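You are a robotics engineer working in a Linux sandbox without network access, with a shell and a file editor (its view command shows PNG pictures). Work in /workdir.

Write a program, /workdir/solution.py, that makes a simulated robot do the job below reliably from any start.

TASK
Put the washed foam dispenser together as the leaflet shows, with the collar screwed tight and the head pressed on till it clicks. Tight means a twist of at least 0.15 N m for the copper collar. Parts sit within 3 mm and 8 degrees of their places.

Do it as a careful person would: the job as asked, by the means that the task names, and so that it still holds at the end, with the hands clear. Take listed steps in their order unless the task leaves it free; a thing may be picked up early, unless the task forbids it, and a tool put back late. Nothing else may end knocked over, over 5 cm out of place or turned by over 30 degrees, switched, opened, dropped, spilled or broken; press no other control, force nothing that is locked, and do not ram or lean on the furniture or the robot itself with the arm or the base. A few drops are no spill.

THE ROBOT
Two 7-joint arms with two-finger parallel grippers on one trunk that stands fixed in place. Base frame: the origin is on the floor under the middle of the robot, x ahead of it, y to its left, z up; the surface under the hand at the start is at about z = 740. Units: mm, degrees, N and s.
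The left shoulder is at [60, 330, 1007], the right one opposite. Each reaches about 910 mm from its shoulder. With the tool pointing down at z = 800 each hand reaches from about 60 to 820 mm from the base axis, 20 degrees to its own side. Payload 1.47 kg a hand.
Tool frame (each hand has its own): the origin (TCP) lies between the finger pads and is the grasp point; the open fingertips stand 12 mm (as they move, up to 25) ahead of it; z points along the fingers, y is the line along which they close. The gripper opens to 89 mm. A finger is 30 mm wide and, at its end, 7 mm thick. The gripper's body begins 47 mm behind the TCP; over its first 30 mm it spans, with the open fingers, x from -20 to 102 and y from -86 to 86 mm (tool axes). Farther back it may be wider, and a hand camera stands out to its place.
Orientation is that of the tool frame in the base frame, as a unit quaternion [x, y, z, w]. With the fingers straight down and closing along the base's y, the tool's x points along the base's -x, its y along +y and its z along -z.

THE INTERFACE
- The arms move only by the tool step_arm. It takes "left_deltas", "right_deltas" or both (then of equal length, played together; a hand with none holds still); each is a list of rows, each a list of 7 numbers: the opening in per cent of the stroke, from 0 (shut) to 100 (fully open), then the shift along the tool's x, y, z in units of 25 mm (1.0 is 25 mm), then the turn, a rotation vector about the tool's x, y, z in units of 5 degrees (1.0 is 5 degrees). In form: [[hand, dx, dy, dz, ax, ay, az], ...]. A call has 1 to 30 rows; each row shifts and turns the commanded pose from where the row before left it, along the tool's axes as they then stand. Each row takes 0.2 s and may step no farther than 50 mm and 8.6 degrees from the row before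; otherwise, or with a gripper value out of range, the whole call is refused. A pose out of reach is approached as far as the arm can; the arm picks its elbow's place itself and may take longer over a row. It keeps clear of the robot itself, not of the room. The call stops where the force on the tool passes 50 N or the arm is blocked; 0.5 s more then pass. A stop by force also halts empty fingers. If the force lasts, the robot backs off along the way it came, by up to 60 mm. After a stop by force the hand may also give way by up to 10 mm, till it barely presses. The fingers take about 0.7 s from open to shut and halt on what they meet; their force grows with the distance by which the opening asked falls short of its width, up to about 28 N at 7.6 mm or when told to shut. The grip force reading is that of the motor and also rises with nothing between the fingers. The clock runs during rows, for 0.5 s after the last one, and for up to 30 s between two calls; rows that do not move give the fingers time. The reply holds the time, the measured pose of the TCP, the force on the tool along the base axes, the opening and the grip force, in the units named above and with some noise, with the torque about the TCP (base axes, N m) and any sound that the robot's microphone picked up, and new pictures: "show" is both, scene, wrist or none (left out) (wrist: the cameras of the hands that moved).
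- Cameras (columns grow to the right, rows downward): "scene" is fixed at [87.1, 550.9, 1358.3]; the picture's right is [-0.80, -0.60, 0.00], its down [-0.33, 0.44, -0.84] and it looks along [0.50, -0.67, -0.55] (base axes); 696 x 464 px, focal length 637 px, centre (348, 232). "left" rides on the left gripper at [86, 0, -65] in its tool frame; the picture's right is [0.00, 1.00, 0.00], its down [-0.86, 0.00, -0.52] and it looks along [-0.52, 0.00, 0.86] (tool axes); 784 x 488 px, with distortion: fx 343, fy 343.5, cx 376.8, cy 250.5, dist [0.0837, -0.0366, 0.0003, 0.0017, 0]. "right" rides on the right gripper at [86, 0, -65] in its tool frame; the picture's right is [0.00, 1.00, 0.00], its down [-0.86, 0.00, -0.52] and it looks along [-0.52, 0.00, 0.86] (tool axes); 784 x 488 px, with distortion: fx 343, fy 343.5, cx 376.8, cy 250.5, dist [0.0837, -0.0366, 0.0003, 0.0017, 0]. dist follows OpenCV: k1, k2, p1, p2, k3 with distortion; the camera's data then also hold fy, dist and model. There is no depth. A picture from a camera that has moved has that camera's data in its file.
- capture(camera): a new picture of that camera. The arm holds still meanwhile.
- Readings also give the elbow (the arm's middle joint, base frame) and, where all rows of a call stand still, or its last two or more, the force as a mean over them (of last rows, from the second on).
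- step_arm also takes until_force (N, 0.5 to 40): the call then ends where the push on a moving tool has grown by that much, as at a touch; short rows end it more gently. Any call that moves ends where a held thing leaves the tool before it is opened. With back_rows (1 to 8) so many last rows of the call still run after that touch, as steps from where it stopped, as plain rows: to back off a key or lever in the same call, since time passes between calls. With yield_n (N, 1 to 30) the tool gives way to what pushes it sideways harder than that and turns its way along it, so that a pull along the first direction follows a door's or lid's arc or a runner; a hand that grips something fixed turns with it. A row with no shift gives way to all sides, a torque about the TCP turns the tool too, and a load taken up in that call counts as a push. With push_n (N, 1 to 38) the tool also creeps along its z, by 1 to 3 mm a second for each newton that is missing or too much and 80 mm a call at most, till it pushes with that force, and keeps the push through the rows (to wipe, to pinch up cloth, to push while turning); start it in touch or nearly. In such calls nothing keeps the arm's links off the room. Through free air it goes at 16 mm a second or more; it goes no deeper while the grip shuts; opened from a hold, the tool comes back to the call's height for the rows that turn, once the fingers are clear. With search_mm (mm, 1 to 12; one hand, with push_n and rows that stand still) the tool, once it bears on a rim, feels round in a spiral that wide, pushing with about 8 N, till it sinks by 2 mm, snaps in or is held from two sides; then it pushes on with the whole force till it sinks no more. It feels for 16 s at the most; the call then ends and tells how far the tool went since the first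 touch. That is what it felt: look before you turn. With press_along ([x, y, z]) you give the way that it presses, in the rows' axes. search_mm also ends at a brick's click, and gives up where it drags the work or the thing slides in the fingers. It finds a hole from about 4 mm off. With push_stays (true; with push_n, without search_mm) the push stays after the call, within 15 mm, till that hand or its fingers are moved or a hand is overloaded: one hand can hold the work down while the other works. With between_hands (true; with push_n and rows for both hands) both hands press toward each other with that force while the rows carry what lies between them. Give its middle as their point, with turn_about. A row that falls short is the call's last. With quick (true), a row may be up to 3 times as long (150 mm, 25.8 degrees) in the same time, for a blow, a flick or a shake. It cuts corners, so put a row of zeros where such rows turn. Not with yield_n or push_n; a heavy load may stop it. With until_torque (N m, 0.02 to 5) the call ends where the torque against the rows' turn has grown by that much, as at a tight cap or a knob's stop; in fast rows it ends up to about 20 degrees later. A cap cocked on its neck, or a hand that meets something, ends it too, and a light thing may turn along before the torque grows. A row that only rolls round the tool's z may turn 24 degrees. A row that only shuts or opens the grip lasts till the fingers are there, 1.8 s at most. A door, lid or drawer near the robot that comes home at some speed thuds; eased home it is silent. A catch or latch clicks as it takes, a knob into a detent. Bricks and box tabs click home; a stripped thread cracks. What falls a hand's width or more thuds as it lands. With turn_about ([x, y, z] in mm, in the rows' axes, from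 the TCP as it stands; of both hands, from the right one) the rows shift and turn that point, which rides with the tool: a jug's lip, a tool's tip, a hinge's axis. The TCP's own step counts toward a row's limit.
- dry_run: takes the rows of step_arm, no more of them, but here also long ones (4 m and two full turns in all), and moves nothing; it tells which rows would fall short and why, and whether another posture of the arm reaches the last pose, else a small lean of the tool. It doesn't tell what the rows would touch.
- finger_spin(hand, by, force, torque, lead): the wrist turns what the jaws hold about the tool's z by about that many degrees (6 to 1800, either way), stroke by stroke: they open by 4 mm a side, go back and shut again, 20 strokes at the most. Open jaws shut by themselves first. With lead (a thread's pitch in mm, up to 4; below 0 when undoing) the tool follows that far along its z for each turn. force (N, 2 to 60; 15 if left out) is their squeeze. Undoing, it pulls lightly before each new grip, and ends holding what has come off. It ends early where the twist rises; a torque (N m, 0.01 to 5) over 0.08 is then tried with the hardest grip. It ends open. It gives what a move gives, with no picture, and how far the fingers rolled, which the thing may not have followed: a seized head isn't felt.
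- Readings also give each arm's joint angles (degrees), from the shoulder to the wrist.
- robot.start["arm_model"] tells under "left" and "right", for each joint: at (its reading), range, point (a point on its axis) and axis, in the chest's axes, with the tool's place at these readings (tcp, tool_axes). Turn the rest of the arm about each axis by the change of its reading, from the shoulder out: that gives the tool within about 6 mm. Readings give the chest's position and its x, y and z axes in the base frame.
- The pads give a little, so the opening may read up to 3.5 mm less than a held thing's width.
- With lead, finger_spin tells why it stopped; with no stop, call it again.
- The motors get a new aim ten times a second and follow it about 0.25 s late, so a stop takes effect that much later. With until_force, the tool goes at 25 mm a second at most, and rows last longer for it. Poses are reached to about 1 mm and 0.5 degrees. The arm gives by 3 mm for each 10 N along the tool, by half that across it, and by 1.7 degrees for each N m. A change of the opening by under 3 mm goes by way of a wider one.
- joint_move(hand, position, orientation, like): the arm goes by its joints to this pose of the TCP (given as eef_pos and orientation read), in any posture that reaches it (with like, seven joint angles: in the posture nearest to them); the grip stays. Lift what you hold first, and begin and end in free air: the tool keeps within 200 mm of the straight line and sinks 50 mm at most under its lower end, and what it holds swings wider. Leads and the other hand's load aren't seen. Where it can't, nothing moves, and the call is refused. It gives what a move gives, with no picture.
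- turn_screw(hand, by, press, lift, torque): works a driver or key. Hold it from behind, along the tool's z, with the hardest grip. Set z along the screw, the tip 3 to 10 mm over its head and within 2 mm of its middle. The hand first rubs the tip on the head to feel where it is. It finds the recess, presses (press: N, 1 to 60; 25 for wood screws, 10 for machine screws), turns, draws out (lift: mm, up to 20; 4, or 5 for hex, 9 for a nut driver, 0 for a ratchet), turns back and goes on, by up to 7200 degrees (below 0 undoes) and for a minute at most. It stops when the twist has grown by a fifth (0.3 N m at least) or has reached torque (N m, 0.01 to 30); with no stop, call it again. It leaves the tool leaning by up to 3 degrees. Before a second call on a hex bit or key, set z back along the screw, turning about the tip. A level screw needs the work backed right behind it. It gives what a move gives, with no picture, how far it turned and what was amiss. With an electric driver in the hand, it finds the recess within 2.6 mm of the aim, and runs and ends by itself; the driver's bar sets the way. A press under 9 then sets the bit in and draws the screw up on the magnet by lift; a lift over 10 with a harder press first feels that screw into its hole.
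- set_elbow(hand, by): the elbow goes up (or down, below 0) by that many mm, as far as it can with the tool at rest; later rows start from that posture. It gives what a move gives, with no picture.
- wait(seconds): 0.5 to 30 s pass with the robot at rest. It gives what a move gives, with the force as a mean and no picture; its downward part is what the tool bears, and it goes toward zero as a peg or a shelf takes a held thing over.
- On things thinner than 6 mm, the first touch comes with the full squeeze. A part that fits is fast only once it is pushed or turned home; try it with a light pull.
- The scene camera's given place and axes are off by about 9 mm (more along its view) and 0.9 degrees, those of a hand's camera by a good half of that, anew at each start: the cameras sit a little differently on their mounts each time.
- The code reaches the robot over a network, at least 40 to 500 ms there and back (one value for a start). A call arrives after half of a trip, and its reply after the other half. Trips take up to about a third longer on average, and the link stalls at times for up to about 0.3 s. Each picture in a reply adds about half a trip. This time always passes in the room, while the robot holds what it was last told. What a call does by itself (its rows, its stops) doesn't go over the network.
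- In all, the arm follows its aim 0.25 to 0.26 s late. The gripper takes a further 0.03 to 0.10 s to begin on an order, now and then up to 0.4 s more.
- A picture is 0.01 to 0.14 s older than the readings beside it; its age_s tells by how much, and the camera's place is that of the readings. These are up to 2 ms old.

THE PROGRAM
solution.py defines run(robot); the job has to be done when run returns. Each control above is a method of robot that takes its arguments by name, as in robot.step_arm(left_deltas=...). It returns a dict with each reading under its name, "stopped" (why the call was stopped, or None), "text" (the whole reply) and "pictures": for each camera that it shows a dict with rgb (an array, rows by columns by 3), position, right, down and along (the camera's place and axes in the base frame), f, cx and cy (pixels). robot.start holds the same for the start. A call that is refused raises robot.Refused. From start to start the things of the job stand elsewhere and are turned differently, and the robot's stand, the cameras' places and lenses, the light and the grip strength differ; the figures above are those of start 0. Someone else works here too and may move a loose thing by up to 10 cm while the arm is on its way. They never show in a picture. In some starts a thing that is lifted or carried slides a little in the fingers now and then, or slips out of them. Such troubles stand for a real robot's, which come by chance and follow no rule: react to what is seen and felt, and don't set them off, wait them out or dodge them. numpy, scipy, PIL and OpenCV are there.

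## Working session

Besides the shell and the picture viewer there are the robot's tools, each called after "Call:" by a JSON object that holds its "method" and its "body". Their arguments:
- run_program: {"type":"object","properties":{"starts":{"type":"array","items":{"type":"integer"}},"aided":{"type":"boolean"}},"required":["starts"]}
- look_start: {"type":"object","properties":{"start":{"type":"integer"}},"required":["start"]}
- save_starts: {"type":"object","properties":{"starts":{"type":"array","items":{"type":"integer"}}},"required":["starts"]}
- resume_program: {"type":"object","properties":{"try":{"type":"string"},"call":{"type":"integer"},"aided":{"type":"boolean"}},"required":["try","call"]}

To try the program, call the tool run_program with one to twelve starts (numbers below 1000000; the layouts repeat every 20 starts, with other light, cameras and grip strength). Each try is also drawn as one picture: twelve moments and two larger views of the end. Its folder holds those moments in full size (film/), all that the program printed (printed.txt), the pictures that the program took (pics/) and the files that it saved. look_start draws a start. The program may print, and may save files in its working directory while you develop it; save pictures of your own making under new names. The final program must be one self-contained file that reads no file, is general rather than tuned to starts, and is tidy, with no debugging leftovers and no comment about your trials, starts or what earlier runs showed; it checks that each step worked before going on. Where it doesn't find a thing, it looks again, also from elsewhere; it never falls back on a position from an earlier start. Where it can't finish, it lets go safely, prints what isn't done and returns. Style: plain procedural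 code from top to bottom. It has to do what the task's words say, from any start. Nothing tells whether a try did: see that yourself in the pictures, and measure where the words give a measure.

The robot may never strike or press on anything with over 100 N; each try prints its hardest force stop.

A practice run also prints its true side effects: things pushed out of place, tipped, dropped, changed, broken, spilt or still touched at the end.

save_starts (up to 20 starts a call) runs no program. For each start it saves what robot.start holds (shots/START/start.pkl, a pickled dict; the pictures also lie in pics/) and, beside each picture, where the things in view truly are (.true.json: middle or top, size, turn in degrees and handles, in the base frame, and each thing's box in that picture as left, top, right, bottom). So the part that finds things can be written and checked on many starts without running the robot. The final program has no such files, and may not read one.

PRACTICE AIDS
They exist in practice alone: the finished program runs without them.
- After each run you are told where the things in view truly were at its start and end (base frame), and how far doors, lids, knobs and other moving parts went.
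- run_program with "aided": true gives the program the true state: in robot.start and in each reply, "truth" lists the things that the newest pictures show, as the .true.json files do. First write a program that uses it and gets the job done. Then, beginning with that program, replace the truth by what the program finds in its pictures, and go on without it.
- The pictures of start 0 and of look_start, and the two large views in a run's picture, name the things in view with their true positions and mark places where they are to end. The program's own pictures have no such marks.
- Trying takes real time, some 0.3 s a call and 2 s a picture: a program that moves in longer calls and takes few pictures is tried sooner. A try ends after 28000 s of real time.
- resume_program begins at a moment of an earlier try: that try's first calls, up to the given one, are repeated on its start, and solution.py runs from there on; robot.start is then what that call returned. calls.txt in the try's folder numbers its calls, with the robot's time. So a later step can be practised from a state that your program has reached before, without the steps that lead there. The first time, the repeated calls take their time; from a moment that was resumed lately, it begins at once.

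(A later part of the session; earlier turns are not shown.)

```bash
cd /workdir && cat src/f_arm.py src/g_move.py
```

```text
# ------------------------------------------------------------------ the arms' reach and room

UPPER, UPPER_SET, FORE, FORE_SET, WRIST_SET, WRIST_TO_TOOL = 293, 52.5, 342.5, 77.5, 76, 247
# The joints' ranges; the wrist is only ever bent one way, which keeps it over the tool.
LIMITS = np.array([[-175, -116, -175, -3, -175, 8, -175], [175, 118, 175, 181, 175, 178, 175]])


def shoulder(hand):
    return np.array([60, 330 * SIDE[hand], 1007.0])


def mirror(hand):
    return np.array([-SIDE[hand], 1] * 3 + [-SIDE[hand]])


def joints_now(hand):
    return np.array(READ[hand + "_joint angles"], float)


def pointing(place, yaw, pitch=0):
    """A tool pose with the camera's side toward yaw; the fingers point down, or lean that way by pitch."""
    return shift(place) @ turn(Z * yaw) @ turn(-Y * pitch) @ turn(X * 180)


def parked(hand):
    return pointing((240, 520 * SIDE[hand], 1060), 60 * SIDE[hand])


def skeleton(hand, joints):
    """The tool's pose at these joint angles, and the arm as balls (middle and radius)."""
    q = joints * mirror(hand)
    elbow = shift(shoulder(hand)) @ turn(Z * q[0]) @ turn(Y * q[1]) @ turn(Z * q[2]) @ shift([UPPER_SET, 0, UPPER])
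    wrist = elbow @ turn(Y * q[3]) @ shift([-FORE_SET, 0, FORE])
    flange = wrist @ turn(Z * q[4]) @ turn(Y * q[5]) @ shift([-WRIST_SET, 0, 0])
    middles = np.r_[np.linspace(shoulder(hand), elbow[:3, 3], 4), apply(wrist, grid([0], [0], range(-300, 1, 60))),
                    apply(flange, [[0, 0, 0]])]
    return flange @ shift(Z * WRIST_TO_TOOL) @ turn(Z * (q[6] + 180)), np.c_[middles, [60] * 9 + [72, 55]]


def posture(hand, pose, near=None):
    """The most comfortable joint angles for a tool pose, and their cost (infinite out of reach)."""
    roll = np.tile(np.radians(np.arange(-174.0, 175)), 2)
    branch = np.repeat([1, -1], len(roll) // 2)
    out = np.outer(np.cos(roll), pose[:3, 0]) - np.outer(np.sin(roll), pose[:3, 1])
    hinge = np.cross(out, pose[:3, 2])
    span = pose[:3, 3] - WRIST_TO_TOOL * pose[:3, 2] - WRIST_SET * out - shoulder(hand)
    far, ahead = length(span), unit(span)
    up = unit(Z - ahead * ahead[:, 2:])
    across = np.cross(up, ahead)
    a, b = np.hypot(UPPER, UPPER_SET), np.hypot(FORE, FORE_SET)
    with np.errstate(invalid="ignore", divide="ignore"):
        rise = np.arccos((a * a + far * far - b * b) / (2 * a * far)) + np.arctan2(UPPER_SET, UPPER)
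        dip = np.arccos((b * b + far * far - a * a) / (2 * b * far)) + np.arctan2(FORE_SET, FORE)
        c, s = dot(hinge, up), dot(hinge, across)
        swivel = np.arctan2(s, c) + branch * np.arccos(dot(hinge, ahead) / np.tan(dip) / np.hypot(c, s))
    bend = up * np.c_[np.cos(swivel)] + across * np.c_[np.sin(swivel)]
    upper = ahead * np.c_[np.cos(rise)] + bend * np.c_[np.sin(rise)]
    fore = ahead * np.c_[np.cos(dip)] - bend * np.c_[np.sin(dip)]
    knee, pivot = np.cross(bend, ahead), unit(np.cross(Z, upper))
    pivot *= np.c_[np.sign(dot(pivot, knee))]

    def angle(u, v, axis):
        return np.arctan2(dot(np.cross(u, v), axis), dot(u, v))

    q = mirror(hand) * np.degrees(np.c_[angle(Y, pivot, Z), angle(Z, upper, pivot), angle(pivot, knee, upper), rise + dip,
                                        angle(knee, hinge, fore), angle(fore, pose[:3, 2], hinge), roll])
    room = np.minimum(q - LIMITS[0], LIMITS[1] - q).min(1)
    cost = ((wrap(np.degrees(swivel)) / 25) ** 2 + short(room, 30, 10) + short(-far, -610, 15)
            + (q[:, 4] / 120) ** 2 + (q[:, 2] / 60) ** 2)
    cost[~np.isfinite(cost) | (room < 5) | (far > 640)] = np.inf
    best = np.argmin(cost if near is None else cost + np.nansum(((q - near) / 30) ** 2, axis=1))
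    return q[best], cost[best]


def short(value, wanted, scale):
    """A cost for falling short of a wanted value."""
    return (np.maximum(0, wanted - value) / scale) ** 2


def balls(points, radius=0):
    return np.c_[points, np.full(len(points), radius)]


def things(*left_out):
    """The things in the room as small balls."""
    return balls(np.concatenate([np.zeros((1, 3))] + [apply(pose, skin(name)) for name, pose in WHERE.items()
                                                      if name not in left_out]))


def arm_at(hand, pose, width, joints):
    """An arm with its column, hand and load as balls."""
    points = [grid(*(np.linspace(a, b, int((b - a) / 14) + 2) for a, b in box.T)) for box in hand_boxes(width)]
    if hand in HELD:
        points.append(apply(HELD[hand][1], skin(HELD[hand][0])))
    column = balls(shoulder(hand) - grid([0], [0], (0, 90, 180)), 125)
    return np.r_[balls(apply(pose, np.concatenate(points))), skeleton(hand, joints)[1], column]


def arm_now(hand):
    return arm_at(hand, tool(hand), opening(hand), joints_now(hand))


def arm_parked(hand):
    return arm_at(hand, parked(hand), WIDE, posture(hand, parked(hand))[0])


def hand_gaps(pose, width, obstacles):
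    """The room that the fingers' ends have, and the room of the rest of the hand."""
    boxes, local = hand_boxes(width), apply(inverse(pose), obstacles[:, :3])
    close = np.all(abs(local - (39, 0, -112)) < obstacles[:, 3:] + (130, 125, 180), axis=1)
    centres, halves = boxes.mean(1), np.ptp(boxes, axis=1) / 2
    outside = abs(local[close, None] - centres) - halves
    gaps = (length(np.maximum(outside, 0)) + np.minimum(outside.max(2), 0) - obstacles[close, 3:]).min(0, initial=40)
    gaps = np.minimum(gaps, apply(pose, centres)[:, 2] - halves @ abs(pose[2, :3]) - TABLE)
    return gaps[:4].min(), gaps[4:].min()


def ball_gap(own, obstacles):
    close = obstacles[np.all((obstacles > own.min(0) - 190) & (obstacles < own.max(0) + 190), axis=1)]
    gaps = (cdist(own[:, :3], close[:, :3]) - close[:, 3]).min(1, initial=200)
    return (np.minimum(gaps, own[:, 2] - TABLE) - own[:, 3]).min()


def crowding(hand, pose, width, joints, obstacles):
    """A cost for coming close to obstacles; infinite where something would touch."""
    ends, rest = hand_gaps(pose, width, obstacles)
    arm = ball_gap(skeleton(hand, joints)[1], obstacles)
    if ends < 0.5 or rest < 3 or arm < 5:
        return np.inf
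    return short(ends, 5, 3) + short(rest, 22, 9) + short(arm, 50, 20)


def easiest(hand, options, width, obstacles, retreat=None):
    """Of several (cost, tool pose) options the one with the least cost in all: (cost, pose, joints).

    The hand must also be free to shift from there by retreat.
    """
    rated = [(cost + effort, pose, joints) for cost, pose in options for joints, effort in [posture(hand, pose)]]
    best = (np.inf, None, None)
    for cost, pose, joints in sorted(rated, key=lambda option: option[0]):
        if cost >= best[0]:
            break
        cost += crowding(hand, pose, width, joints, obstacles)
        if retreat is not None and cost < best[0]:
            above = shift(retreat) @ pose
            raised, effort = posture(hand, above, joints)
            smooth = effort < np.inf and abs(raised - joints).max() < 45
            cost += (effort + crowding(hand, above, width, raised, obstacles)) / 3 if smooth else np.inf
        if cost < best[0]:
            best = (cost, pose, joints)
    return best


def room_at(hand, joints, obstacles):
    """The least room that the arm, its hand and its load have in a posture."""
    pose, arm = skeleton(hand, joints)
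    if hand in HELD:
        arm = np.r_[arm, balls(apply(pose @ HELD[hand][1], skin(HELD[hand][0])[::9]))]
    return min(*hand_gaps(pose, opening(hand), obstacles), ball_gap(arm, obstacles))


def path_clear(hand, start, end, obstacles, enough, caution):
    """Whether there is enough room between two postures, and caution mm more for each degree away from both."""
    for joints in np.linspace(start, end, int(abs(end - start).max() / 4) + 4)[1:-1]:
        extra = caution * min(abs(joints - start).max(), abs(joints - end).max(), 45)
        if room_at(hand, joints, obstacles + (0, 0, 0, extra)) < enough:
            return False
    return True


def legs(hand, start, end):
    """The stops (pose and joints) that cut a move into legs in which the tool doesn't swing wide."""
    line = np.linspace(start[0][:3, 3], end[0][:3, 3])
    places = np.array([skeleton(hand, joints)[0][:3, 3] for joints in np.linspace(start[1], end[1], 12)])
    if cdist(places, line).min(1).max() < 150 and places[:, 2].min() > line[:, 2].min() - 30:
        return [end]
    halfway = (start[1] + end[1]) / 2
    stop = (skeleton(hand, halfway)[0], halfway)
    return legs(hand, start, stop) + legs(hand, stop, end)


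def route(hand, goal, joints, barred):
    """Stops (pose and joints) on a clear way to a goal; barred holds pairs of places not to move between.

    A load is kept over the table where that can be done.
    """
    obstacles = np.r_[things(), arm_now(OTHER[hand])]
    stops = [(tool(hand), joints_now(hand)), (goal, joints), (parked(hand), posture(hand, parked(hand))[0])]
    for pose, near in stops[:2]:
        home, away = (unit(v[:3, 3] * (1, 1, 0)) for v in (parked(hand) - pose, pose - tool(OTHER[hand])))
        for step in (Z * 70, Z * 150 + home * 40, -90 * pose[:3, 2], home * 130 + Z * 40, away * 110 + Z * 40,
                     away * 200 + Z * 110, home * 250 + Z * 110, Z * 90 - X * 120):
            moved, cost = posture(hand, shift(step) @ pose, near)
            if cost < np.inf:
                stops.append((shift(step) @ pose, moved))
    places, postures = np.array([pose[:3, 3] for pose, _ in stops]), np.array([angles for _, angles in stops])
    own_room = min(room_at(hand, end, obstacles) for end in postures[:2])
    for wanted, caution in ((22, 1), (15, 0.5), (8, 0.2), (3, 0)):
        enough = min(wanted, own_room - 1)
        times, cleared = 1 + cdist(postures, postures, "chebyshev") / 80 + cdist(places, places) / 200, set()
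        times[:, places[:, 0] < 300] += 5 * (hand in HELD)
        for a, b in barred:
            times[np.ix_(length(places - a) < 15, length(places - b) < 15)] = 0
        while True:
            before = shortest_path(times, return_predecessors=True, indices=0)[1]
            way = [1]
            while way[0] > 0:
                way.insert(0, before[way[0]])
            if way[0] < 0:
                break
            for a, b in set(zip(way, way[1:])) - cleared:
                if not path_clear(hand, postures[a], postures[b], obstacles, enough, caution):
                    times[a, b] = 0
                    break
                cleared.add((a, b))
            else:
                return [stops[stop] for stop in way]
    return []


# ------------------------------------------------------------------ moving and looking


def row(hand, step=np.eye(4)):
    spin = Rotation.from_matrix(step[:3, :3]).as_rotvec(degrees=True)
    return [float(value) for value in (np.clip(100 * JAWS[hand] / WIDE, 0, 100), *step[:3, 3] / 25, *spin / 5)]


def reached(hand, pose):
    off = tool(hand) - pose
    return length(off[:3, 3]) < 5 and abs(off[:3, :3]).max() < 0.05


def play(robot, hand, rows, goal, **options):
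    """Runs rows that are to end at goal; tells whether they did."""
    READ.update(robot.step_arm(**{hand + "_deltas": rows}, **options))
    arrived = not READ["stopped"] and reached(hand, goal)
    AIM[hand] = goal if arrived else tool(hand)
    return arrived


def glide(robot, hand, goal, stride=25, **options):
    """Moves the tool in a straight line and lets it settle; tells whether it got there."""
    start = AIM[hand]
    way = (goal - start)[:3, 3]
    spin = Rotation.from_matrix(start[:3, :3].T @ goal[:3, :3]).as_rotvec(degrees=True)
    count = min(28, int(max(length(way) / stride, length(spin) / 7)) + 1)
    poses = [shift(way * share) @ start @ turn(spin * share) for share in np.linspace(0, 1, count + 1)]
    rows = [row(hand, inverse(a) @ b) for a, b in zip(poses, poses[1:])]
    if play(robot, hand, rows + [row(hand)] * 2, goal, **options):
        return True
    if "on the row's line" in READ["text"]:
        share = np.clip(dot((tool(hand) - start)[:3, 3], way) / max(dot(way, way), 1e-6), 0, 1)
        AIM[hand] = shift(way * share) @ start @ turn(spin * share)
    return False


def lift(robot, hand, by, **options):
    return glide(robot, hand, shift(Z * by) @ AIM[hand], **options)


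def set_jaws(robot, hand, width):
    if width != JAWS[hand]:
        JAWS[hand] = width
        play(robot, hand, [row(hand)] * 2, AIM[hand])


def swing_to(robot, hand, pose, joints):
    """Moves an arm by its joints; tells whether it got there."""
    with contextlib.suppress(robot.Refused):
        READ.update(robot.joint_move(hand=hand, position=pose[:3, 3].tolist(), like=joints.tolist(),
                                     orientation=Rotation.from_matrix(pose[:3, :3]).as_quat().tolist()))
    AIM[hand] = pose if reached(hand, pose) else tool(hand)
    return reached(hand, pose)


def try_travel(robot, hand, goal, near=None):
    """Takes a hand through free air to a pose, in the posture nearest to the given one; tells whether it got there."""
    (joints, cost), barred = posture(hand, goal, near), []
    while not np.allclose(goal, AIM[hand], atol=0.01):
        stops = cost < np.inf and len(barred) < 4 and route(hand, goal, joints, barred)
        if not stops:
            return False
        for start, end in itertools.pairwise(stops):
            if not all(swing_to(robot, hand, *stop) for stop in legs(hand, start, end)):
                barred.append((start[0][:3, 3], end[0][:3, 3]))
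                break
    return True


def travel(robot, hand, goal, near=None):
    if not try_travel(robot, hand, goal, near):
        raise RuntimeError(f"the {hand} arm has no clear way")


def park(robot, hand):
    travel(robot, hand, parked(hand))


def look(robot, hand):
    LAST_VIEW[hand] = make_view(hand, robot.capture(camera=hand)["pictures"][hand])
    return LAST_VIEW[hand]


def look_at(robot, hand, points, name, seen=(), elevation=35, distance=200, keep_off=()):
    """Takes a picture of some points of a thing, from a side that the pictures seen so far don't cover."""
    centre, old = points.mean(0), LAST_VIEW[hand]
    lens = inverse(old["hands"][hand][0]) @ old["given"]
    options = []
    for side, up, far, roll in itertools.product(range(0, 360, 20), (-12, 0, 15), (0, 50, 120), (0, 90, 180, 270)):
        eye = shift(centre) @ turn(Z * side) @ turn(Y * (90 - elevation - up)) @ shift(Z * (distance + far))
        pose = eye @ turn(X * 180) @ turn(Z * roll) @ inverse(lens)
        if pose[2, 2] < -0.3:
            trial = dict(old, given=pose @ lens, held={},
                         hands={OTHER[hand]: (tool(OTHER[hand]), opening(OTHER[hand]))})
            apart = min([abs(wrap(side - bearing(view["given"][:3, 3] - centre))) for view in seen], default=90)
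            cost = 12 * (1 - visible(trial, points, others(name)).mean()) + short(min(apart, 190 - apart), 70, 22)
            if "leaflet" in WHERE:
                backdrop = points + 6 * (points - eye[:3, 3])
                cost += 1.5 * covered(eye[:3, 3], backdrop, "leaflet", WHERE["leaflet"]).mean()
            options.append((cost + far / 50 + abs(up) / 25 + length((pose - tool(hand))[:3, 3]) / 400, pose))
    obstacles = np.vstack([things(), arm_now(OTHER[hand]), *keep_off])
    for margin in (12, 12, 12, 3):
        _, pose, joints = easiest(hand, options, WIDE, obstacles + (0, 0, 0, margin))
        options = [option for option in options if option[1] is not pose]
        if pose is not None and try_travel(robot, hand, pose, joints):
            set_jaws(robot, hand, WIDE)
            return look(robot, hand)
    raise RuntimeError(f"the {hand} camera can't get a view of the {name}")


def survey(robot, aside=0):
    """Pictures of the whole table by the free hands, each from four places."""
    views = []
    for hand in [hand for hand in HANDS if hand not in HELD]:
        park(robot, OTHER[hand])
        for x, y, yaw, pitch in ((450, 30, -80, 10), (470, 150, 0, 20), (450, 230, 80, 5), (350, 250, 135, -5)):
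            if try_travel(robot, hand, pointing((x - abs(aside) / 2, (y + aside) * SIDE[hand], 1040), yaw * SIDE[hand], pitch)):
                set_jaws(robot, hand, WIDE)
                views.append(look(robot, hand))
    return views
```

```bash
cd /workdir && cat src/h_job.py
```

```text
# ------------------------------------------------------------------ knowing where things are

SURE = 0.29  # the least sureness of a match that is acted on


def tilt_of(pose):
    return between(pose[:3, 2], Z)


def upright(name, pose):
    """The pose set plumb where it differs from that by no more than a fit's noise."""
    return about(apply(pose, middle(name)), swing(pose[:3, 2], Z)) @ pose if tilt_of(pose) < 4.5 else pose


def locate(names, views):
    """Notes where these things lie in the pictures; returns those that don't show."""
    missing = []
    for name in [name for name in RESTS if name in names]:
        pose, sure = find(name, views, WHERE.get(name))
        if sure > SURE:
            WHERE[name] = upright(name, pose)
        else:
            missing.append(name)
    return missing


def search(robot, names):
    """Looks for missing things from one set of places after another."""
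    for aside in (130, -70, 60):
        names = names and locate(names, survey(robot, aside))
    if names:
        raise RuntimeError("can't find the " + " and the ".join(names))


def find_bottle(robot, done, views):
    """Finds the bottle anew, and with it the parts that are in it."""
    if not follow_bottle(views, done):
        before, inside = WHERE["bottle"], {name: WHERE.pop(name) for name in done}
        search(robot, locate(["bottle"], views))
        WHERE["bottle"][2, 3] = ground(WHERE["bottle"][:3, 3])
        WHERE.update({name: shift((WHERE["bottle"] - before)[:3, 3]) @ pose for name, pose in inside.items()})


def level_cameras():
    """Slides the cameras along the tools till the things that stand are as high as table and mat put them."""
    feet = [WHERE[name][:3, 3] for name in ("bottle", *SEATS) if tilt_of(WHERE[name]) < 1]
    error = np.median([foot[2] - ground(foot) for foot in feet])
    for hand in HANDS:
        MOUNT[hand] = shift(error * np.array([0, -0.52, 0.86])) @ MOUNT[hand]
    for name in SEATS:
        WHERE[name] = shift(-Z * error) @ WHERE[name]
    WHERE["bottle"][2, 3] = ground(WHERE["bottle"][:3, 3])


def first_look(robot):
    views = list(LAST_VIEW.values()) + survey(robot)
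    find_leaflet(calibrate(views), views)
    search(robot, locate(list(RESTS), views))
    level_cameras()
    flipped = apply(inverse(WHERE["mat"]), WHERE["rod"][:3, 3])[1] < 0
    WHERE["stands"] = WHERE["mat"] @ turn(Z * 180 * flipped)


def slid(name, views, slack=3):
    """A resting thing's pose, fitted along the table only, and how sure that is."""
    pose, edges = fit(name, WHERE[name], views, (slack, slack, 0, 0, 0, 0), np.eye(4))
    return pose, edges.mean() * colour_match(name, pose, views)


def still_there(name, views):
    """A thing's pose in these pictures, or None if it isn't where it was."""
    pose, sure = slid(name, views)
    return pose if sure > 0.25 and length((pose - WHERE[name])[:3, 3]) < 5 else None


# ------------------------------------------------------------------ choosing a grasp

AWKWARD = 25  # the cost from which a part is rather put down and gripped anew
SEATED = 3  # how near its seat a part has to be
HOVER = 22  # how high a part is brought in over the bottle
BARREL_DIPPED = 62  # the height of the barrel's foot when only its slim end is in the neck


def seat(name, height=None):
    """The pose of a part on the bottle's axis: where it belongs, or with its foot at a height over the bottle's."""
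    return shift(WHERE["bottle"][:3, 3] + Z * (SEATS[name][0] if height is None else height))


def level(pose):
    """How high a pose is over the bottle's foot."""
    return pose[2, 3] - WHERE["bottle"][2, 3]


def grasps(name):
    """Ways to hold a part: a cost, the tool's pose in the part's frame and the width gripped."""
    for (reach, width, end), lean in itertools.product(GRIPS[name], (0, 20, -20, 35, -35, 45, -45, 55, -55, 90, -90)):
        way, tip = np.sign(lean), fingertip(width)
        if abs(lean) == 90:
            exits = [(-15 * way, tip - depth, short(depth, 6, 3)) for depth in (9, 6, 3.5, 2, 0.5)]
        else:
            exits = [(x * way, tip, (x / 8) ** 2) for x in ((0, -6, 5, 8, 10.5) if lean else (0,))]
        for x, z, cost in exits:
            yield cost + (lean / 45) ** 2, shift(Z * reach) @ turn(X * end) @ turn(Y * lean) @ shift([-x, 0, -z]), width


def pick_options(name, grasp, width):
    """The turns of a grasp about the part's axis that come from above and in which only the pads meet the part."""
    uphill = bearing(WHERE[name][2, :2])
    for spin in range(0, 360, 15):
        turned = turn(Z * (uphill + spin)) @ grasp
        pose = WHERE[name] @ turned
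        if pose[2, 2] < -0.5 and abs(pose[2, 1]) < 0.25:
            if name != "head" or hand_gaps(shift(Z * 2000) @ turned, width, balls(skin(name) + Z * 2000))[0] > -0.5:
                yield 3 * (1 + pose[2, 2]) + (pose[2, 1] / 0.2) ** 2 + (name == "head") * (turned[0, 1] / 0.6) ** 2, pose


def release_height(name, grasp, width, obstacles):
    """How far over its seat a part has to be let go for the fingers to stay clear, or None."""
    for height in range(SEATS[name][2] + 1):
        ends, rest = hand_gaps(shift(Z * height) @ seat(name) @ grasp, width, obstacles)
        if ends > 1.2 and rest > 4:
            return height
    return None


def free_spots(name):
    """Clear places on the table that both hands reach, the best first."""
    spots = grid(range(300, 561, 20), range(-160, 241, 20), [TABLE])
    room = cdist(spots[:, :2], things(name, "mat")[:, :2]).min(1)
    edge = (abs(apply(inverse(WHERE["mat"]), spots)[:, :2]) - (80, 130)).max(1)
    spots[:, 2] = 5 * (edge < 0)
    nearest = min(WHERE["mat"][0, 3] - 60, WHERE["bottle"][0, 3])
    cost = short(room, 75, 15) + short(abs(edge), 40, 8) + short(spots[:, 0], nearest, 5) + length(spots - (400, 60, 0)) / 100
    return spots[np.argsort(cost)]


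def plan_end(name, hand, grasp, width, spot, obstacles):
    """The best (cost, tool pose, joints) for letting go: over the seat, or at a spot of the table if one is given."""
    if spot is None:
        height = release_height(name, grasp, width, obstacles)
        ends = [] if height is None else [(height / 25, seat(name, SEATS[name][0] + height + 5))]
        rise = max(45, SEATS[name][1] + HOVER - SEATS[name][0] - (height or 0))
    else:
        rests = [resting(name, tilt, -bearing(grasp[:3, 2]), 0) for tilt in {tilt for tilt, _ in RESTS[name] if tilt < 100}]
        ends = [(tilt_of(rest) / 15 + (rest[2, 3] - TABLE) / 10, shift(spot) @ rest) for rest in rests]
        rise = 45
    options = [(cost, about(apply(end, middle(name)), turn(Z * spin)) @ end @ grasp)
               for cost, end in ends if (end @ grasp)[2, 2] < 0.2 for spin in range(0, 360, 15)]
    return easiest(hand, options, width + 8, obstacles, Z * rise)


def plan(name, spot=None):
    """The best way to take a part to its seat, or to a spot of the table if one is given."""
    best = {"cost": np.inf}
    obstacles = {hand: np.r_[things(name), arm_parked(OTHER[hand])] for hand in HANDS}
    for (cost, grasp, width), hand in itertools.product(sorted(grasps(name), key=lambda option: option[0]), HANDS):
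        if cost >= best["cost"]:
            break
        options = list(pick_options(name, grasp, width))
        for gape in (width + 18, width + 7):
            effort, pick, joints = easiest(hand, options, gape, obstacles[hand], Z * 60)
            if effort < np.inf:
                break
            cost += 1
        if cost + effort < best["cost"]:
            grasp = inverse(WHERE[name]) @ pick
            cost += effort + plan_end(name, hand, grasp, width, spot, obstacles[hand])[0]
            if cost < best["cost"]:
                best = {"cost": cost, "hand": hand, "grasp": grasp, "width": width, "gape": gape, "joints": joints}
    return best


# ------------------------------------------------------------------ carrying a part to its seat


def holding(hand, width):
    """Whether the fingers stand as wide as the part; a part that has left them is forgotten."""
    if abs(opening(hand) - width) > 3.6:
        HELD.pop(hand, None)
    return hand in HELD


def held_pose(hand):
    return AIM[hand] @ HELD[hand][1]


def pick_up(robot, name, way):
    """Grips and lifts a part; tells whether the hand has it."""
    hand = way["hand"]
    park(robot, OTHER[hand])
    travel(robot, hand, shift(Z * 55) @ WHERE[name] @ way["grasp"], way["joints"])
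    pose = still_there(name, [look(robot, hand)])
    if pose is None:
        return False
    WHERE[name] = (WHERE[name] + pose) / 2
    set_jaws(robot, hand, way["gape"])
    if not glide(robot, hand, WHERE[name] @ way["grasp"], until_force=3):
        lift(robot, hand, 0.7)
    if reached(hand, WHERE[name] @ way["grasp"]):
        set_jaws(robot, hand, 0)
        HELD[hand] = (name, inverse(way["grasp"]))
    if holding(hand, way["width"]):
        del WHERE[name]
    else:
        set_jaws(robot, hand, way["gape"])
    in_bottle = length((pose - WHERE["bottle"])[:2, 3]) < 25
    lift(robot, hand, max(60, in_bottle * (SEATS[name][1] + HOVER - level(pose))), stride=12)
    return holding(hand, way["width"])


def let_go(robot, hand):
    """Opens the fingers a little and draws the hand up."""
    name, width = HELD[hand][0], opening(hand)
    WHERE[name] = held_pose(hand)
    del HELD[hand]
    set_jaws(robot, hand, width + 10)
    lift(robot, hand, 45, stride=12)
    set_jaws(robot, hand, max(58, width + 10))


def put_down(robot, hand, width):
    """Sets the held part on a clear spot of the table."""
    name, within = HELD[hand]
    park(robot, OTHER[hand])
    for spot in free_spots(name)[:40]:
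        _, goal, joints = plan_end(name, hand, inverse(within), width, spot, np.r_[things(), arm_now(OTHER[hand])])
        if goal is not None:
            travel(robot, hand, shift(Z * 45) @ goal, joints)
            if holding(hand, width):
                glide(robot, hand, shift(-Z * 2) @ goal, stride=2, until_force=2)
                let_go(robot, hand)
            return
    raise RuntimeError(f"there is no place to put the {name} down")


def follow_bottle(views, done):
    """Notes where the bottle stands now, with the parts in it; tells whether that is about where it was."""
    pose = WHERE["bottle"]
    for slack in (6, 4, 2):
        pose, edges = sighted("bottle", pose, views, slack)
    step = (pose - WHERE["bottle"])[:3, 3]
    if edges.mean() * colour_match("bottle", pose, views) < SURE or abs(step[2]) > 4:
        return False
    WHERE.update({name: shift(step * (1, 1, 0)) @ WHERE[name] for name in ("bottle", *done)})
    return True


def measure_held(hand, views):
    """Measures the held part against what it goes into or over; it has slid or tipped only where that fits much better."""
    name = HELD[hand][0]
    pose, edges = sighted(name, held_pose(hand), views, 2)
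    for slack, lean in ((6, 0), (4, 6)):
        moved, better = sighted(name, pose, views, slack, lean)
        if better.mean() > edges.mean() + 0.04:
            pose, edges = moved, better
    host = {"barrel": "bottle", "collar": "barrel", "screen": "piston", "head": "piston"}.get(name, "barrel")
    mouth, _ = sighted(host, WHERE[host], views, 1.5, floor=WHERE["bottle"][2, 3] + (90 if host == "bottle" else 120))
    HELD[hand] = (name, inverse(AIM[hand]) @ WHERE[host] @ inverse(mouth) @ pose)


def plumb(hand, foot):
    """The tool's pose that holds the part upright with its foot at this place."""
    part = held_pose(hand)
    return shift(foot) @ swing(part[:3, 2], Z) @ shift(-part[:3, 3]) @ AIM[hand]


def carry(robot, hand, width, done):
    """Takes the held part over the bottle and the other camera beside it; returns their pictures, or None."""
    name, within = HELD[hand]
    for _ in range(3):
        park(robot, OTHER[hand])
        cost, end, joints = plan_end(name, hand, inverse(within), width, None, np.r_[things(), arm_now(OTHER[hand])])
        if cost > AWKWARD:
            return None
        travel(robot, hand, shift(Z * (SEATS[name][1] + HOVER - level(end @ within))) @ end, joints)
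        if not holding(hand, width):
            return None
        axis = apply(seat(name, SEATS[name][1]), grid([0], [0], (3, 12, 22, 30)))
        views = [look(robot, hand)]
        way_down = [arm_at(hand, pose, 58, posture(hand, pose, joints)[0])
                    for pose in np.linspace(shift(Z * 25) @ AIM[hand], shift(-Z * 10) @ end, 5)]
        views.append(look_at(robot, OTHER[hand], axis, name, views, 35, 230 if name == "barrel" else 190, way_down))
        if follow_bottle(views, done):
            return views if holding(hand, width) else None
        park(robot, OTHER[hand])
        find_bottle(robot, done, survey(robot))
    return None


def lower(robot, hand, width):
    """Lowers the held part into its seat, feeling round for the opening where it bears on a rim."""
    name, within = HELD[hand]
    height = release_height(name, inverse(within), width, things())
    depth = SEATS[name][0] + (SEATS[name][2] if height is None else height)
    for step in range(6):
        if step % 2:
            play(robot, hand, [row(hand)] * 5, AIM[hand], push_n=3, search_mm=4, press_along=(-AIM[hand][2, :3]).tolist())
            AIM[hand] = tool(hand)
        else:
            lift(robot, hand, depth - level(held_pose(hand)), stride=2.5, until_force=2.5)
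        if not holding(hand, width) or level(held_pose(hand)) < depth + 2.5:
            return hand in HELD
    return False


def insert(robot, hand, width, done, views):
    """Lines the held part up under both cameras, twice over, and lowers it; tells whether it went in."""
    name = HELD[hand][0]
    close = BARREL_DIPPED if name == "barrel" else SEATS[name][1] + 8
    for attempt in range(6):
        measure_held(hand, views)
        glide(robot, hand, plumb(hand, seat(name, close)[:3, 3]), stride=10, until_force=3)
        if attempt % 2:
            if lower(robot, hand, width):
                return True
            lift(robot, hand, close - level(held_pose(hand)) if hand in HELD else 0, stride=8)
        views = [look(robot, side) for side in HANDS]
        if not holding(hand, width) or not follow_bottle(views, done):
            break
    lift(robot, hand, SEATS[name][1] + HOVER - level(held_pose(hand)) if hand in HELD else 70, stride=12)
    return False


def side_views(robot, name):
    """A picture by each hand of the place where a part goes."""
    views, axis = [], apply(seat(name, SEATS[name][1]), grid([0], [0], (3, 20)))
    for hand in HANDS:
        views.append(look_at(robot, hand, axis, name, views, 30, 220))
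    return views


def coil_seen(robot):
    """Looks down into the barrel for the spring's warm tone around the blue rod."""
    hand = min(HANDS, key=lambda side: length(shoulder(side) - WHERE["barrel"][:3, 3]))
    park(robot, OTHER[hand])
    view = look_at(robot, hand, apply(WHERE["barrel"], ring(5, 125, 12)), "spring", elevation=74, distance=170)
    barrel, _ = fit("barrel", WHERE["barrel"], [view], (1, 1, 0, 0, 0, 0))
    facing = shift(barrel[:3, 3]) @ turn(Z * bearing((camera(view) - barrel)[:3, 3]))
    coil = apply(facing, grid([5.5], (-2.5, 0, 2.5), range(92, 101, 2)))
    warmth = sample(tones(view), project(view, coil))[:, 1:3].sum(1).mean()
    return warmth > 0.2


def on_bottle(robot, name, done, views):
    """Looks for a part on the bottle and notes its pose; returns how far it is over its seat, or None."""
    heading = turn(Z * bearing(WHERE.setdefault(name, seat(name))[:3, 0]))
    followed = follow_bottle(views, done)
    del WHERE[name]
    if not followed:
        return None
    heights = range({"spring": 15, "collar": -10, "head": -10}.get(name, 0), 56, 5)
    matches = []
    for height in heights:
        pose, edges = sighted(name, shift(Z * height) @ seat(name) @ heading, views, 1.5, floor=WHERE["bottle"][2, 3] + 100)
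        matches.append((pose, edges * colour_match(name, pose, views)))
    pose, edges = max(matches, key=lambda match: np.sum(match[1] - SURE))
    if edges.mean() > SURE + 0.12 * (name in ("rod", "spring")):
        height = level(pose) - SEATS[name][0]
    elif name == "spring" and coil_seen(robot):
        height = 0
    else:
        return None
    WHERE[name] = seat(name) @ heading if abs(height) < SEATED else pose
    return height


def inspect(robot, name, done, views):
    """A part's height over its seat, or None if it is on the table.

    Where these pictures don't show it on the bottle, the bottle and all loose parts are found anew.
    """
    height = on_bottle(robot, name, done, views) if views else None
    if height is None:
        views = survey(robot)
        find_bottle(robot, done, views)
        if name in locate([part for part in SEATS if part not in done], views):
            height = on_bottle(robot, name, done, side_views(robot, name))
            search(robot, [name] * (height is None))
    return height


def choose_way(name):
    """The plan that takes a part to its seat, or else to a spot where it can be gripped better."""
    ends = [WHERE[name]]
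    if name in ALIKE_AT_BOTH_ENDS and tilt_of(WHERE[name]) > 45:
        ends.append(WHERE[name] @ about(middle(name), turn(X * 180)))
        ends.sort(key=lambda pose: length((pose - WHERE["mat"])[:3, 3]))
    for spot, end in itertools.product((None, free_spots(name)[0]), ends):
        WHERE[name] = end
        way = plan(name, spot)
        if way["cost"] < (AWKWARD if spot is None else np.inf):
            return dict(way, direct=spot is None)
    return None


def bring(robot, name, done):
    """Gets a part into its seat, starting over wherever it is moved, dropped or caught."""
    for _ in range(8):
        way, after = choose_way(name), []
        if way and pick_up(robot, name, way):
            hand, width = way["hand"], way["width"]
            views = way["direct"] and carry(robot, hand, width, done)
            if views and insert(robot, hand, width, done, views):
                let_go(robot, hand)
                after = [look(robot, side) for side in HANDS]
            elif holding(hand, width):
                put_down(robot, hand, width)
        height = inspect(robot, name, done, after)
        if height is not None and height < SEATED:
            return
    raise RuntimeError(f"the {name} can't be gripped or won't go in")
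```

```bash
cd /workdir && cat src/i_run.py; cat dev/build.sh dev/sub.py dev/debug.py
```

```text
# ------------------------------------------------------------------ screwing and pressing

PITCH = 3
COLLAR_HOME = 111  # the height of the collar's foot over the bottle's, screwed down
COLLAR_GAPE = 56
STROKE = 96  # the turn that keeps the fingers well clear of the hand that holds the bottle


def collar_grip(yaw, height=0):
    reach, width, _ = GRIPS["collar"][0]
    return pointing(seat("collar", COLLAR_HOME + reach + fingertip(width) + height)[:3, 3], yaw)


def hold_approach(side):
    """From where, against its place on the bottle, the holding hand comes in."""
    return apply(turn(Z * side), [50, 0, 25])


def plan_screwing(sides):
    """Which hand turns the collar, and from which of these sides the other one holds the bottle."""
    best, centre = {"cost": np.inf}, WHERE["bottle"][:3, 3]
    room, around = things(), things("bottle", *list(SEATS)[:-1])
    for hand, side in itertools.product(HANDS, sides):
        grips = [collar_grip(side + 180 + part * STROKE) for part in (0, 0.5, -0.5)]
        joints, cost = posture(hand, grips[0])
        cost += short(-abs(joints[6]) - STROKE / 2, -150, 4) + posture(hand, shift(Z * 75) @ grips[0], joints)[1] / 3
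        cost += cost < best["cost"] and max(crowding(hand, grip, COLLAR_GAPE, joints, around) for grip in grips)
        if cost < best["cost"]:
            holds = [(66 - pitch, pointing(seat("collar", height)[:3, 3], side, -pitch) @ shift(-Z * 13))
                     for pitch, height in ((63, 80), (66, 86))]
            swept = [arm_at(hand, grip, COLLAR_GAPE, joints) for grip in grips]
            effort, hold, hold_joints = easiest(OTHER[hand], holds, WIDE, np.vstack([room, *swept]), hold_approach(side))
            if cost + effort < best["cost"]:
                best = {"cost": cost + effort, "hand": hand, "side": side, "joints": joints, "hold": hold, "hold_joints": hold_joints}
    if best["cost"] == np.inf:
        raise RuntimeError("there is no room to hold the bottle and turn the collar")
    return best


def twist(robot, hand, angle, stride, torque):
    """Turns the tool clockwise along the thread; tells whether the twist rose by that torque on the way."""
    count = int(np.ceil(abs(angle) / stride))
    step = shift(Z * PITCH * angle / count / 360) @ turn(Z * angle / count)
    play(robot, hand, [row(hand, step)] * count, AIM[hand] @ np.linalg.matrix_power(step, count), until_torque=torque)
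    return "torque" in (READ["stopped"] or "")


def release_bottle(robot, way):
    holder = OTHER[way["hand"]]
    set_jaws(robot, holder, WIDE)
    park(robot, way["hand"])
    glide(robot, holder, shift(hold_approach(way["side"])) @ way["hold"], stride=12)
    park(robot, holder)


def hold_bottle(robot, done):
    """Grips the bottle from the side so that it can't turn along; returns the plan for both hands."""
    sides = range(0, 360, 12)
    for _ in range(6):
        way = plan_screwing(sides)
        sides = [side for side in sides if side != way["side"]]
        holder = OTHER[way["hand"]]
        park(robot, way["hand"])
        if not try_travel(robot, holder, shift(hold_approach(way["side"])) @ way["hold"], way["hold_joints"]):
            continue
        set_jaws(robot, holder, WIDE)
        if still_there("bottle", [look(robot, holder)]) is not None and glide(robot, holder, way["hold"], until_force=4):
            set_jaws(robot, holder, 66)
            set_jaws(robot, holder, 0)
            set_jaws(robot, way["hand"], COLLAR_GAPE)
            if abs(opening(holder) - 59) < 3.5 and try_travel(robot, way["hand"], collar_grip(way["side"] + 180, 75), way["joints"]):
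                return way
        release_bottle(robot, way)
        find_bottle(robot, done, survey(robot))
    raise RuntimeError("can't get hold of the bottle")


def stroke(robot, way, angle):
    """Turns the collar once, with a light grip; tells whether it met resistance."""
    hand = way["hand"]
    glide(robot, hand, collar_grip(way["side"] + 180 + angle / 2), until_force=6)
    set_jaws(robot, hand, GRIPS["collar"][0][1] - 2.5)
    resisted = twist(robot, hand, angle, 8, 0.1)
    set_jaws(robot, hand, COLLAR_GAPE)
    return resisted


def tighten(robot, way):
    """Turns the collar slowly with a firm grip; tells whether it twice stood a twist well over 0.15 N m."""
    hand = way["hand"]
    for torque in (0.24, 0.19):
        glide(robot, hand, collar_grip(way["side"] + 180 + STROKE / 4), until_force=6)
        set_jaws(robot, hand, 0)
        tight = all(twist(robot, hand, 24, 0.8, torque) for _ in range(2))
        set_jaws(robot, hand, COLLAR_GAPE)
        if tight:
            return True
    return False


def screw_collar(robot, done):
    """Screws the collar down tight. One that jams on the way is undone and run on anew."""
    jammed = False
    for _ in range(3):
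        way = hold_bottle(robot, done + ["collar"])
        hand, tight = way["hand"], False
        if lift(robot, hand, -75, until_force=4):
            for _ in range(6 * jammed):
                stroke(robot, way, -STROKE)
            tight = any(stroke(robot, way, STROKE) and tighten(robot, way) for _ in range(18))
        glide(robot, hand, collar_grip(way["side"] + 180, 75), stride=12)
        release_bottle(robot, way)
        height = inspect(robot, "collar", done, side_views(robot, "collar"))
        if height is None:
            bring(robot, "collar", done)
        elif tight and level(WHERE["collar"]) < COLLAR_HOME + SEATED:
            WHERE["collar"] = seat("collar", COLLAR_HOME)
            return
        jammed = tight and height is not None
    raise RuntimeError("the collar won't screw down tight")


def press_head(robot):
    """Presses on the head with shut fingers, harder each time; tells whether it clicked."""
    top, ways = apply(WHERE["head"], 2 * middle("head")) + Z * fingertip(0), []
    for hand in HANDS:
        options = [(0, pointing(top + Z * 8, yaw)) for yaw in range(0, 360, 15)]
        ways.append((*easiest(hand, options, 0, things(), Z * 50), hand))
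    _, pose, joints, hand = min(ways, key=lambda way: way[0])
    if pose is None:
        raise RuntimeError("there is no room to press the head")
    park(robot, OTHER[hand])
    travel(robot, hand, shift(Z * 40) @ pose, joints)
    set_jaws(robot, hand, 0)
    glide(robot, hand, pose)
    for force in (12, 20, 28, 38):
        glide(robot, hand, shift(-Z * 40) @ pose, stride=1.5, until_force=force)
        clicked = "click" in READ["text"]
        if clicked:
            break
    glide(robot, hand, shift(Z * 40) @ pose, stride=5)
    return clicked


def click_head(robot, done):
    """Presses the head home. One that doesn't click is looked for and set on anew."""
    for _ in range(3):
        clicked = press_head(robot)
        height = inspect(robot, "head", done, side_views(robot, "head"))
        if clicked and height is not None and height < SEATED:
            return
        if height is None or height > -SEATED:
            bring(robot, "head", done)
    raise RuntimeError("the head won't click on")


def stand_clear(robot):
    """Puts down what is still held, opens the hands and takes them away."""
    for hand in list(HELD):
        with contextlib.suppress(RuntimeError, robot.Refused):
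            put_down(robot, hand, opening(hand))
    for hand in sorted(HANDS, key=lambda side: -tool(side)[2, 3]):
        with contextlib.suppress(RuntimeError, robot.Refused):
            if hand not in HELD:
                set_jaws(robot, hand, WIDE)
                park(robot, hand)


def run(robot):
    for memory in (READ, HELD, WHERE):
        memory.clear()
    READ.update(robot.start)
    for hand in HANDS:
        AIM[hand], JAWS[hand], MOUNT[hand] = tool(hand), WIDE, np.eye(4)
        LAST_VIEW[hand] = make_view(hand, robot.start["pictures"][hand])
    done = []
    try:
        first_look(robot)
        for name in SEATS:
            bring(robot, name, done)
            if name == "collar":
                screw_collar(robot, done)
            if name == "head":
                click_head(robot, done)
            done.append(name)
        print("Done: all parts are in, the collar is tight and the head has clicked.")
    except (RuntimeError, robot.Refused) as trouble:
        print(f"Not done: {', '.join(name for name in SEATS if name not in done)} ({trouble}).")
    stand_clear(robot)


#!/bin/sh
# build.sh [final]
cd /workdir; cat src/*.py > solution.py; [ "$1" = final ] || cat dev/debug.py >> solution.py
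python3 -c "exec(open('/workdir/solution.py').read())" && wc -l solution.py
def sub(f,a,b):
    f='/workdir/src/'+f if '/' not in f else f
    s=open(f).read(); assert s.count(a)>=1,(f,a); open(f,'w').write(s.replace(a,b))
def redef(f,name,new):
    import re
    f='/workdir/src/'+f if '/' not in f else f
    s=open(f).read(); m=re.search(r'^def '+name+r'\(.*?(?=^\S|\Z)',s,re.S|re.M); assert m,(f,name)
    open(f,'w').write(s[:m.start()]+(new.strip('\n')+'\n\n\n' if new else '')+s[m.end():])


# ================= dev only
import time, pickle, traceback, sys
np.set_printoptions(suppress=True, legacy='1.25', precision=1, linewidth=200)
_N = {'stoneware dispenser':'bottle','pump barrel':'barrel','valve rod':'rod','pump spring':'spring','pump piston':'piston','foam screen':'screen','copper collar':'collar','foamer head':'head','small silicone mat':'mat','foam dispenser leaflet':'leaflet'}
_T, _LOG, _C = {}, [], [0]
class _Spy:
    def __init__(s, robot): s.r = robot; s.start = robot.start; s.Refused = robot.Refused
    def __getattr__(s, k):
        def call(**kw):
            try: r = getattr(s.r, k)(**kw)
            except s.Refused as e: print('REFUSED', k, np.array(kw.get('position', 0)), str(e)[:250]); raise
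            _C[0] += 1
            h = kw.get('hand') or kw.get('camera') or ('left' if 'left_deltas' in kw else 'right')
            ch = ''
            for t in r.get('truth') or []:
                n = _N.get(t['name'], t['name']); v = (*[int(c) for c in t['centre']], t['tilt'], int(t['yaw']) if n in ('collar', 'bottle', 'head') or t['tilt'] > 45 else '')
                if _T.get(n) != v: ch += ' %s%s' % (n, str(v).replace(' ', '').replace(",''", ''))
                _T[n] = v
            f = sys._getframe(1); st = []
            while f and len(st) < 2: st += [x for x in [f.f_code.co_name] if x not in ('play', 'g', 'swing_to', '<genexpr>', 'try_travel', 'travel', 'glide')]; f = f.f_back
            if k == 'capture':
                _LOG.append((_C[0], h, dict(READ={a: b for a, b in READ.items() if a not in ('pictures', 'truth')}, WHERE=dict(WHERE), HELD=dict(HELD), MOUNT=dict(MOUNT), AIM=dict(AIM), JAWS=dict(JAWS), T=dict(_T), pos=r['pictures'][h]['position'])))
                print('  #%d pic %s' % (_C[0], h[0]), ch)
            else:
                ex = [l.replace('the force on the tool changed by as much as was asked', 'FORCE').split('; the commanded')[0][:170] for l in r['text'].split('\n') if l and not l.startswith(('left_', 'right_', 'time_s', 'chest', 'left joints', 'right joints'))]
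                print('  #%d t%.0f %s %s' % (_C[0], r['time_s'], '<'.join(x for x in st if x not in ('play', 'g', 'swing_to', '<genexpr>', 'try_travel')), h[0]), np.array(r[h+'_eef_pos']), 'F', np.array(r[h+'_ft_force']), 'T', r['left_torque'][2], r['right_torque'][2], 'w', r[h+'_gripper_width'], *ex, '|' + ch if ch else '', flush=True)
            return r
        return call
def _fmt(v):
    if isinstance(v, np.ndarray) and v.shape == (4, 4): return '<%s z%s>' % (v[:3, 3], (v[:3, 2]*57.3))
    if isinstance(v, dict): return '' if 'rgb' in v else '{' + ' '.join('%s:%s' % (a, _fmt(b)) for a, b in v.items() if 'joints' not in a) + '}'
    if isinstance(v, (tuple, list)): return '(' + ' '.join(_fmt(x) for x in v).strip() + ')'
    if isinstance(v, (float, np.floating)): return '%.2f' % v
    return '' if isinstance(v, _Spy) else str(v)
def _wrap(name, after=None):
    f = globals()[name]
    def g(*a, **k):
        r = f(*a, **k); print(name.upper(), _fmt([x for x in a if not isinstance(x, (dict, list))]), '->', _fmt(r), after(*a) if after else '', flush=True); return r
    globals()[name] = g
for _n in ('find', 'plan', 'slid', 'pick_up', 'insert', 'plan_screwing', 'on_bottle', 'follow_bottle', 'lower', 'coil_seen', 'tighten', 'press_head'): _wrap(_n)
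_wrap('measure_held', lambda h, *a: _fmt(HELD[h][1]) + ' at ' + _fmt(held_pose(h)))
_run = run
def run(robot):
    out = sys.stdout; sys.stdout = open('debug.txt', 'w')
    try: _run(_Spy(robot))
    except Exception: print(traceback.format_exc())
    _LOG.append((-1, 'left', dict(READ={a: b for a, b in READ.items() if a not in ('pictures', 'truth')}, WHERE=dict(WHERE), HELD=dict(HELD), MOUNT=dict(MOUNT), AIM=dict(AIM), JAWS=dict(JAWS), T=dict(_T))))
    sys.stdout.close(); sys.stdout = out
    pickle.dump(_LOG, open('log.pkl', 'wb'))
    print(open('debug.txt').read().strip().split('\n')[-1][:200]); print('END', READ['time_s'], 'cpu', round(time.process_time()))
```

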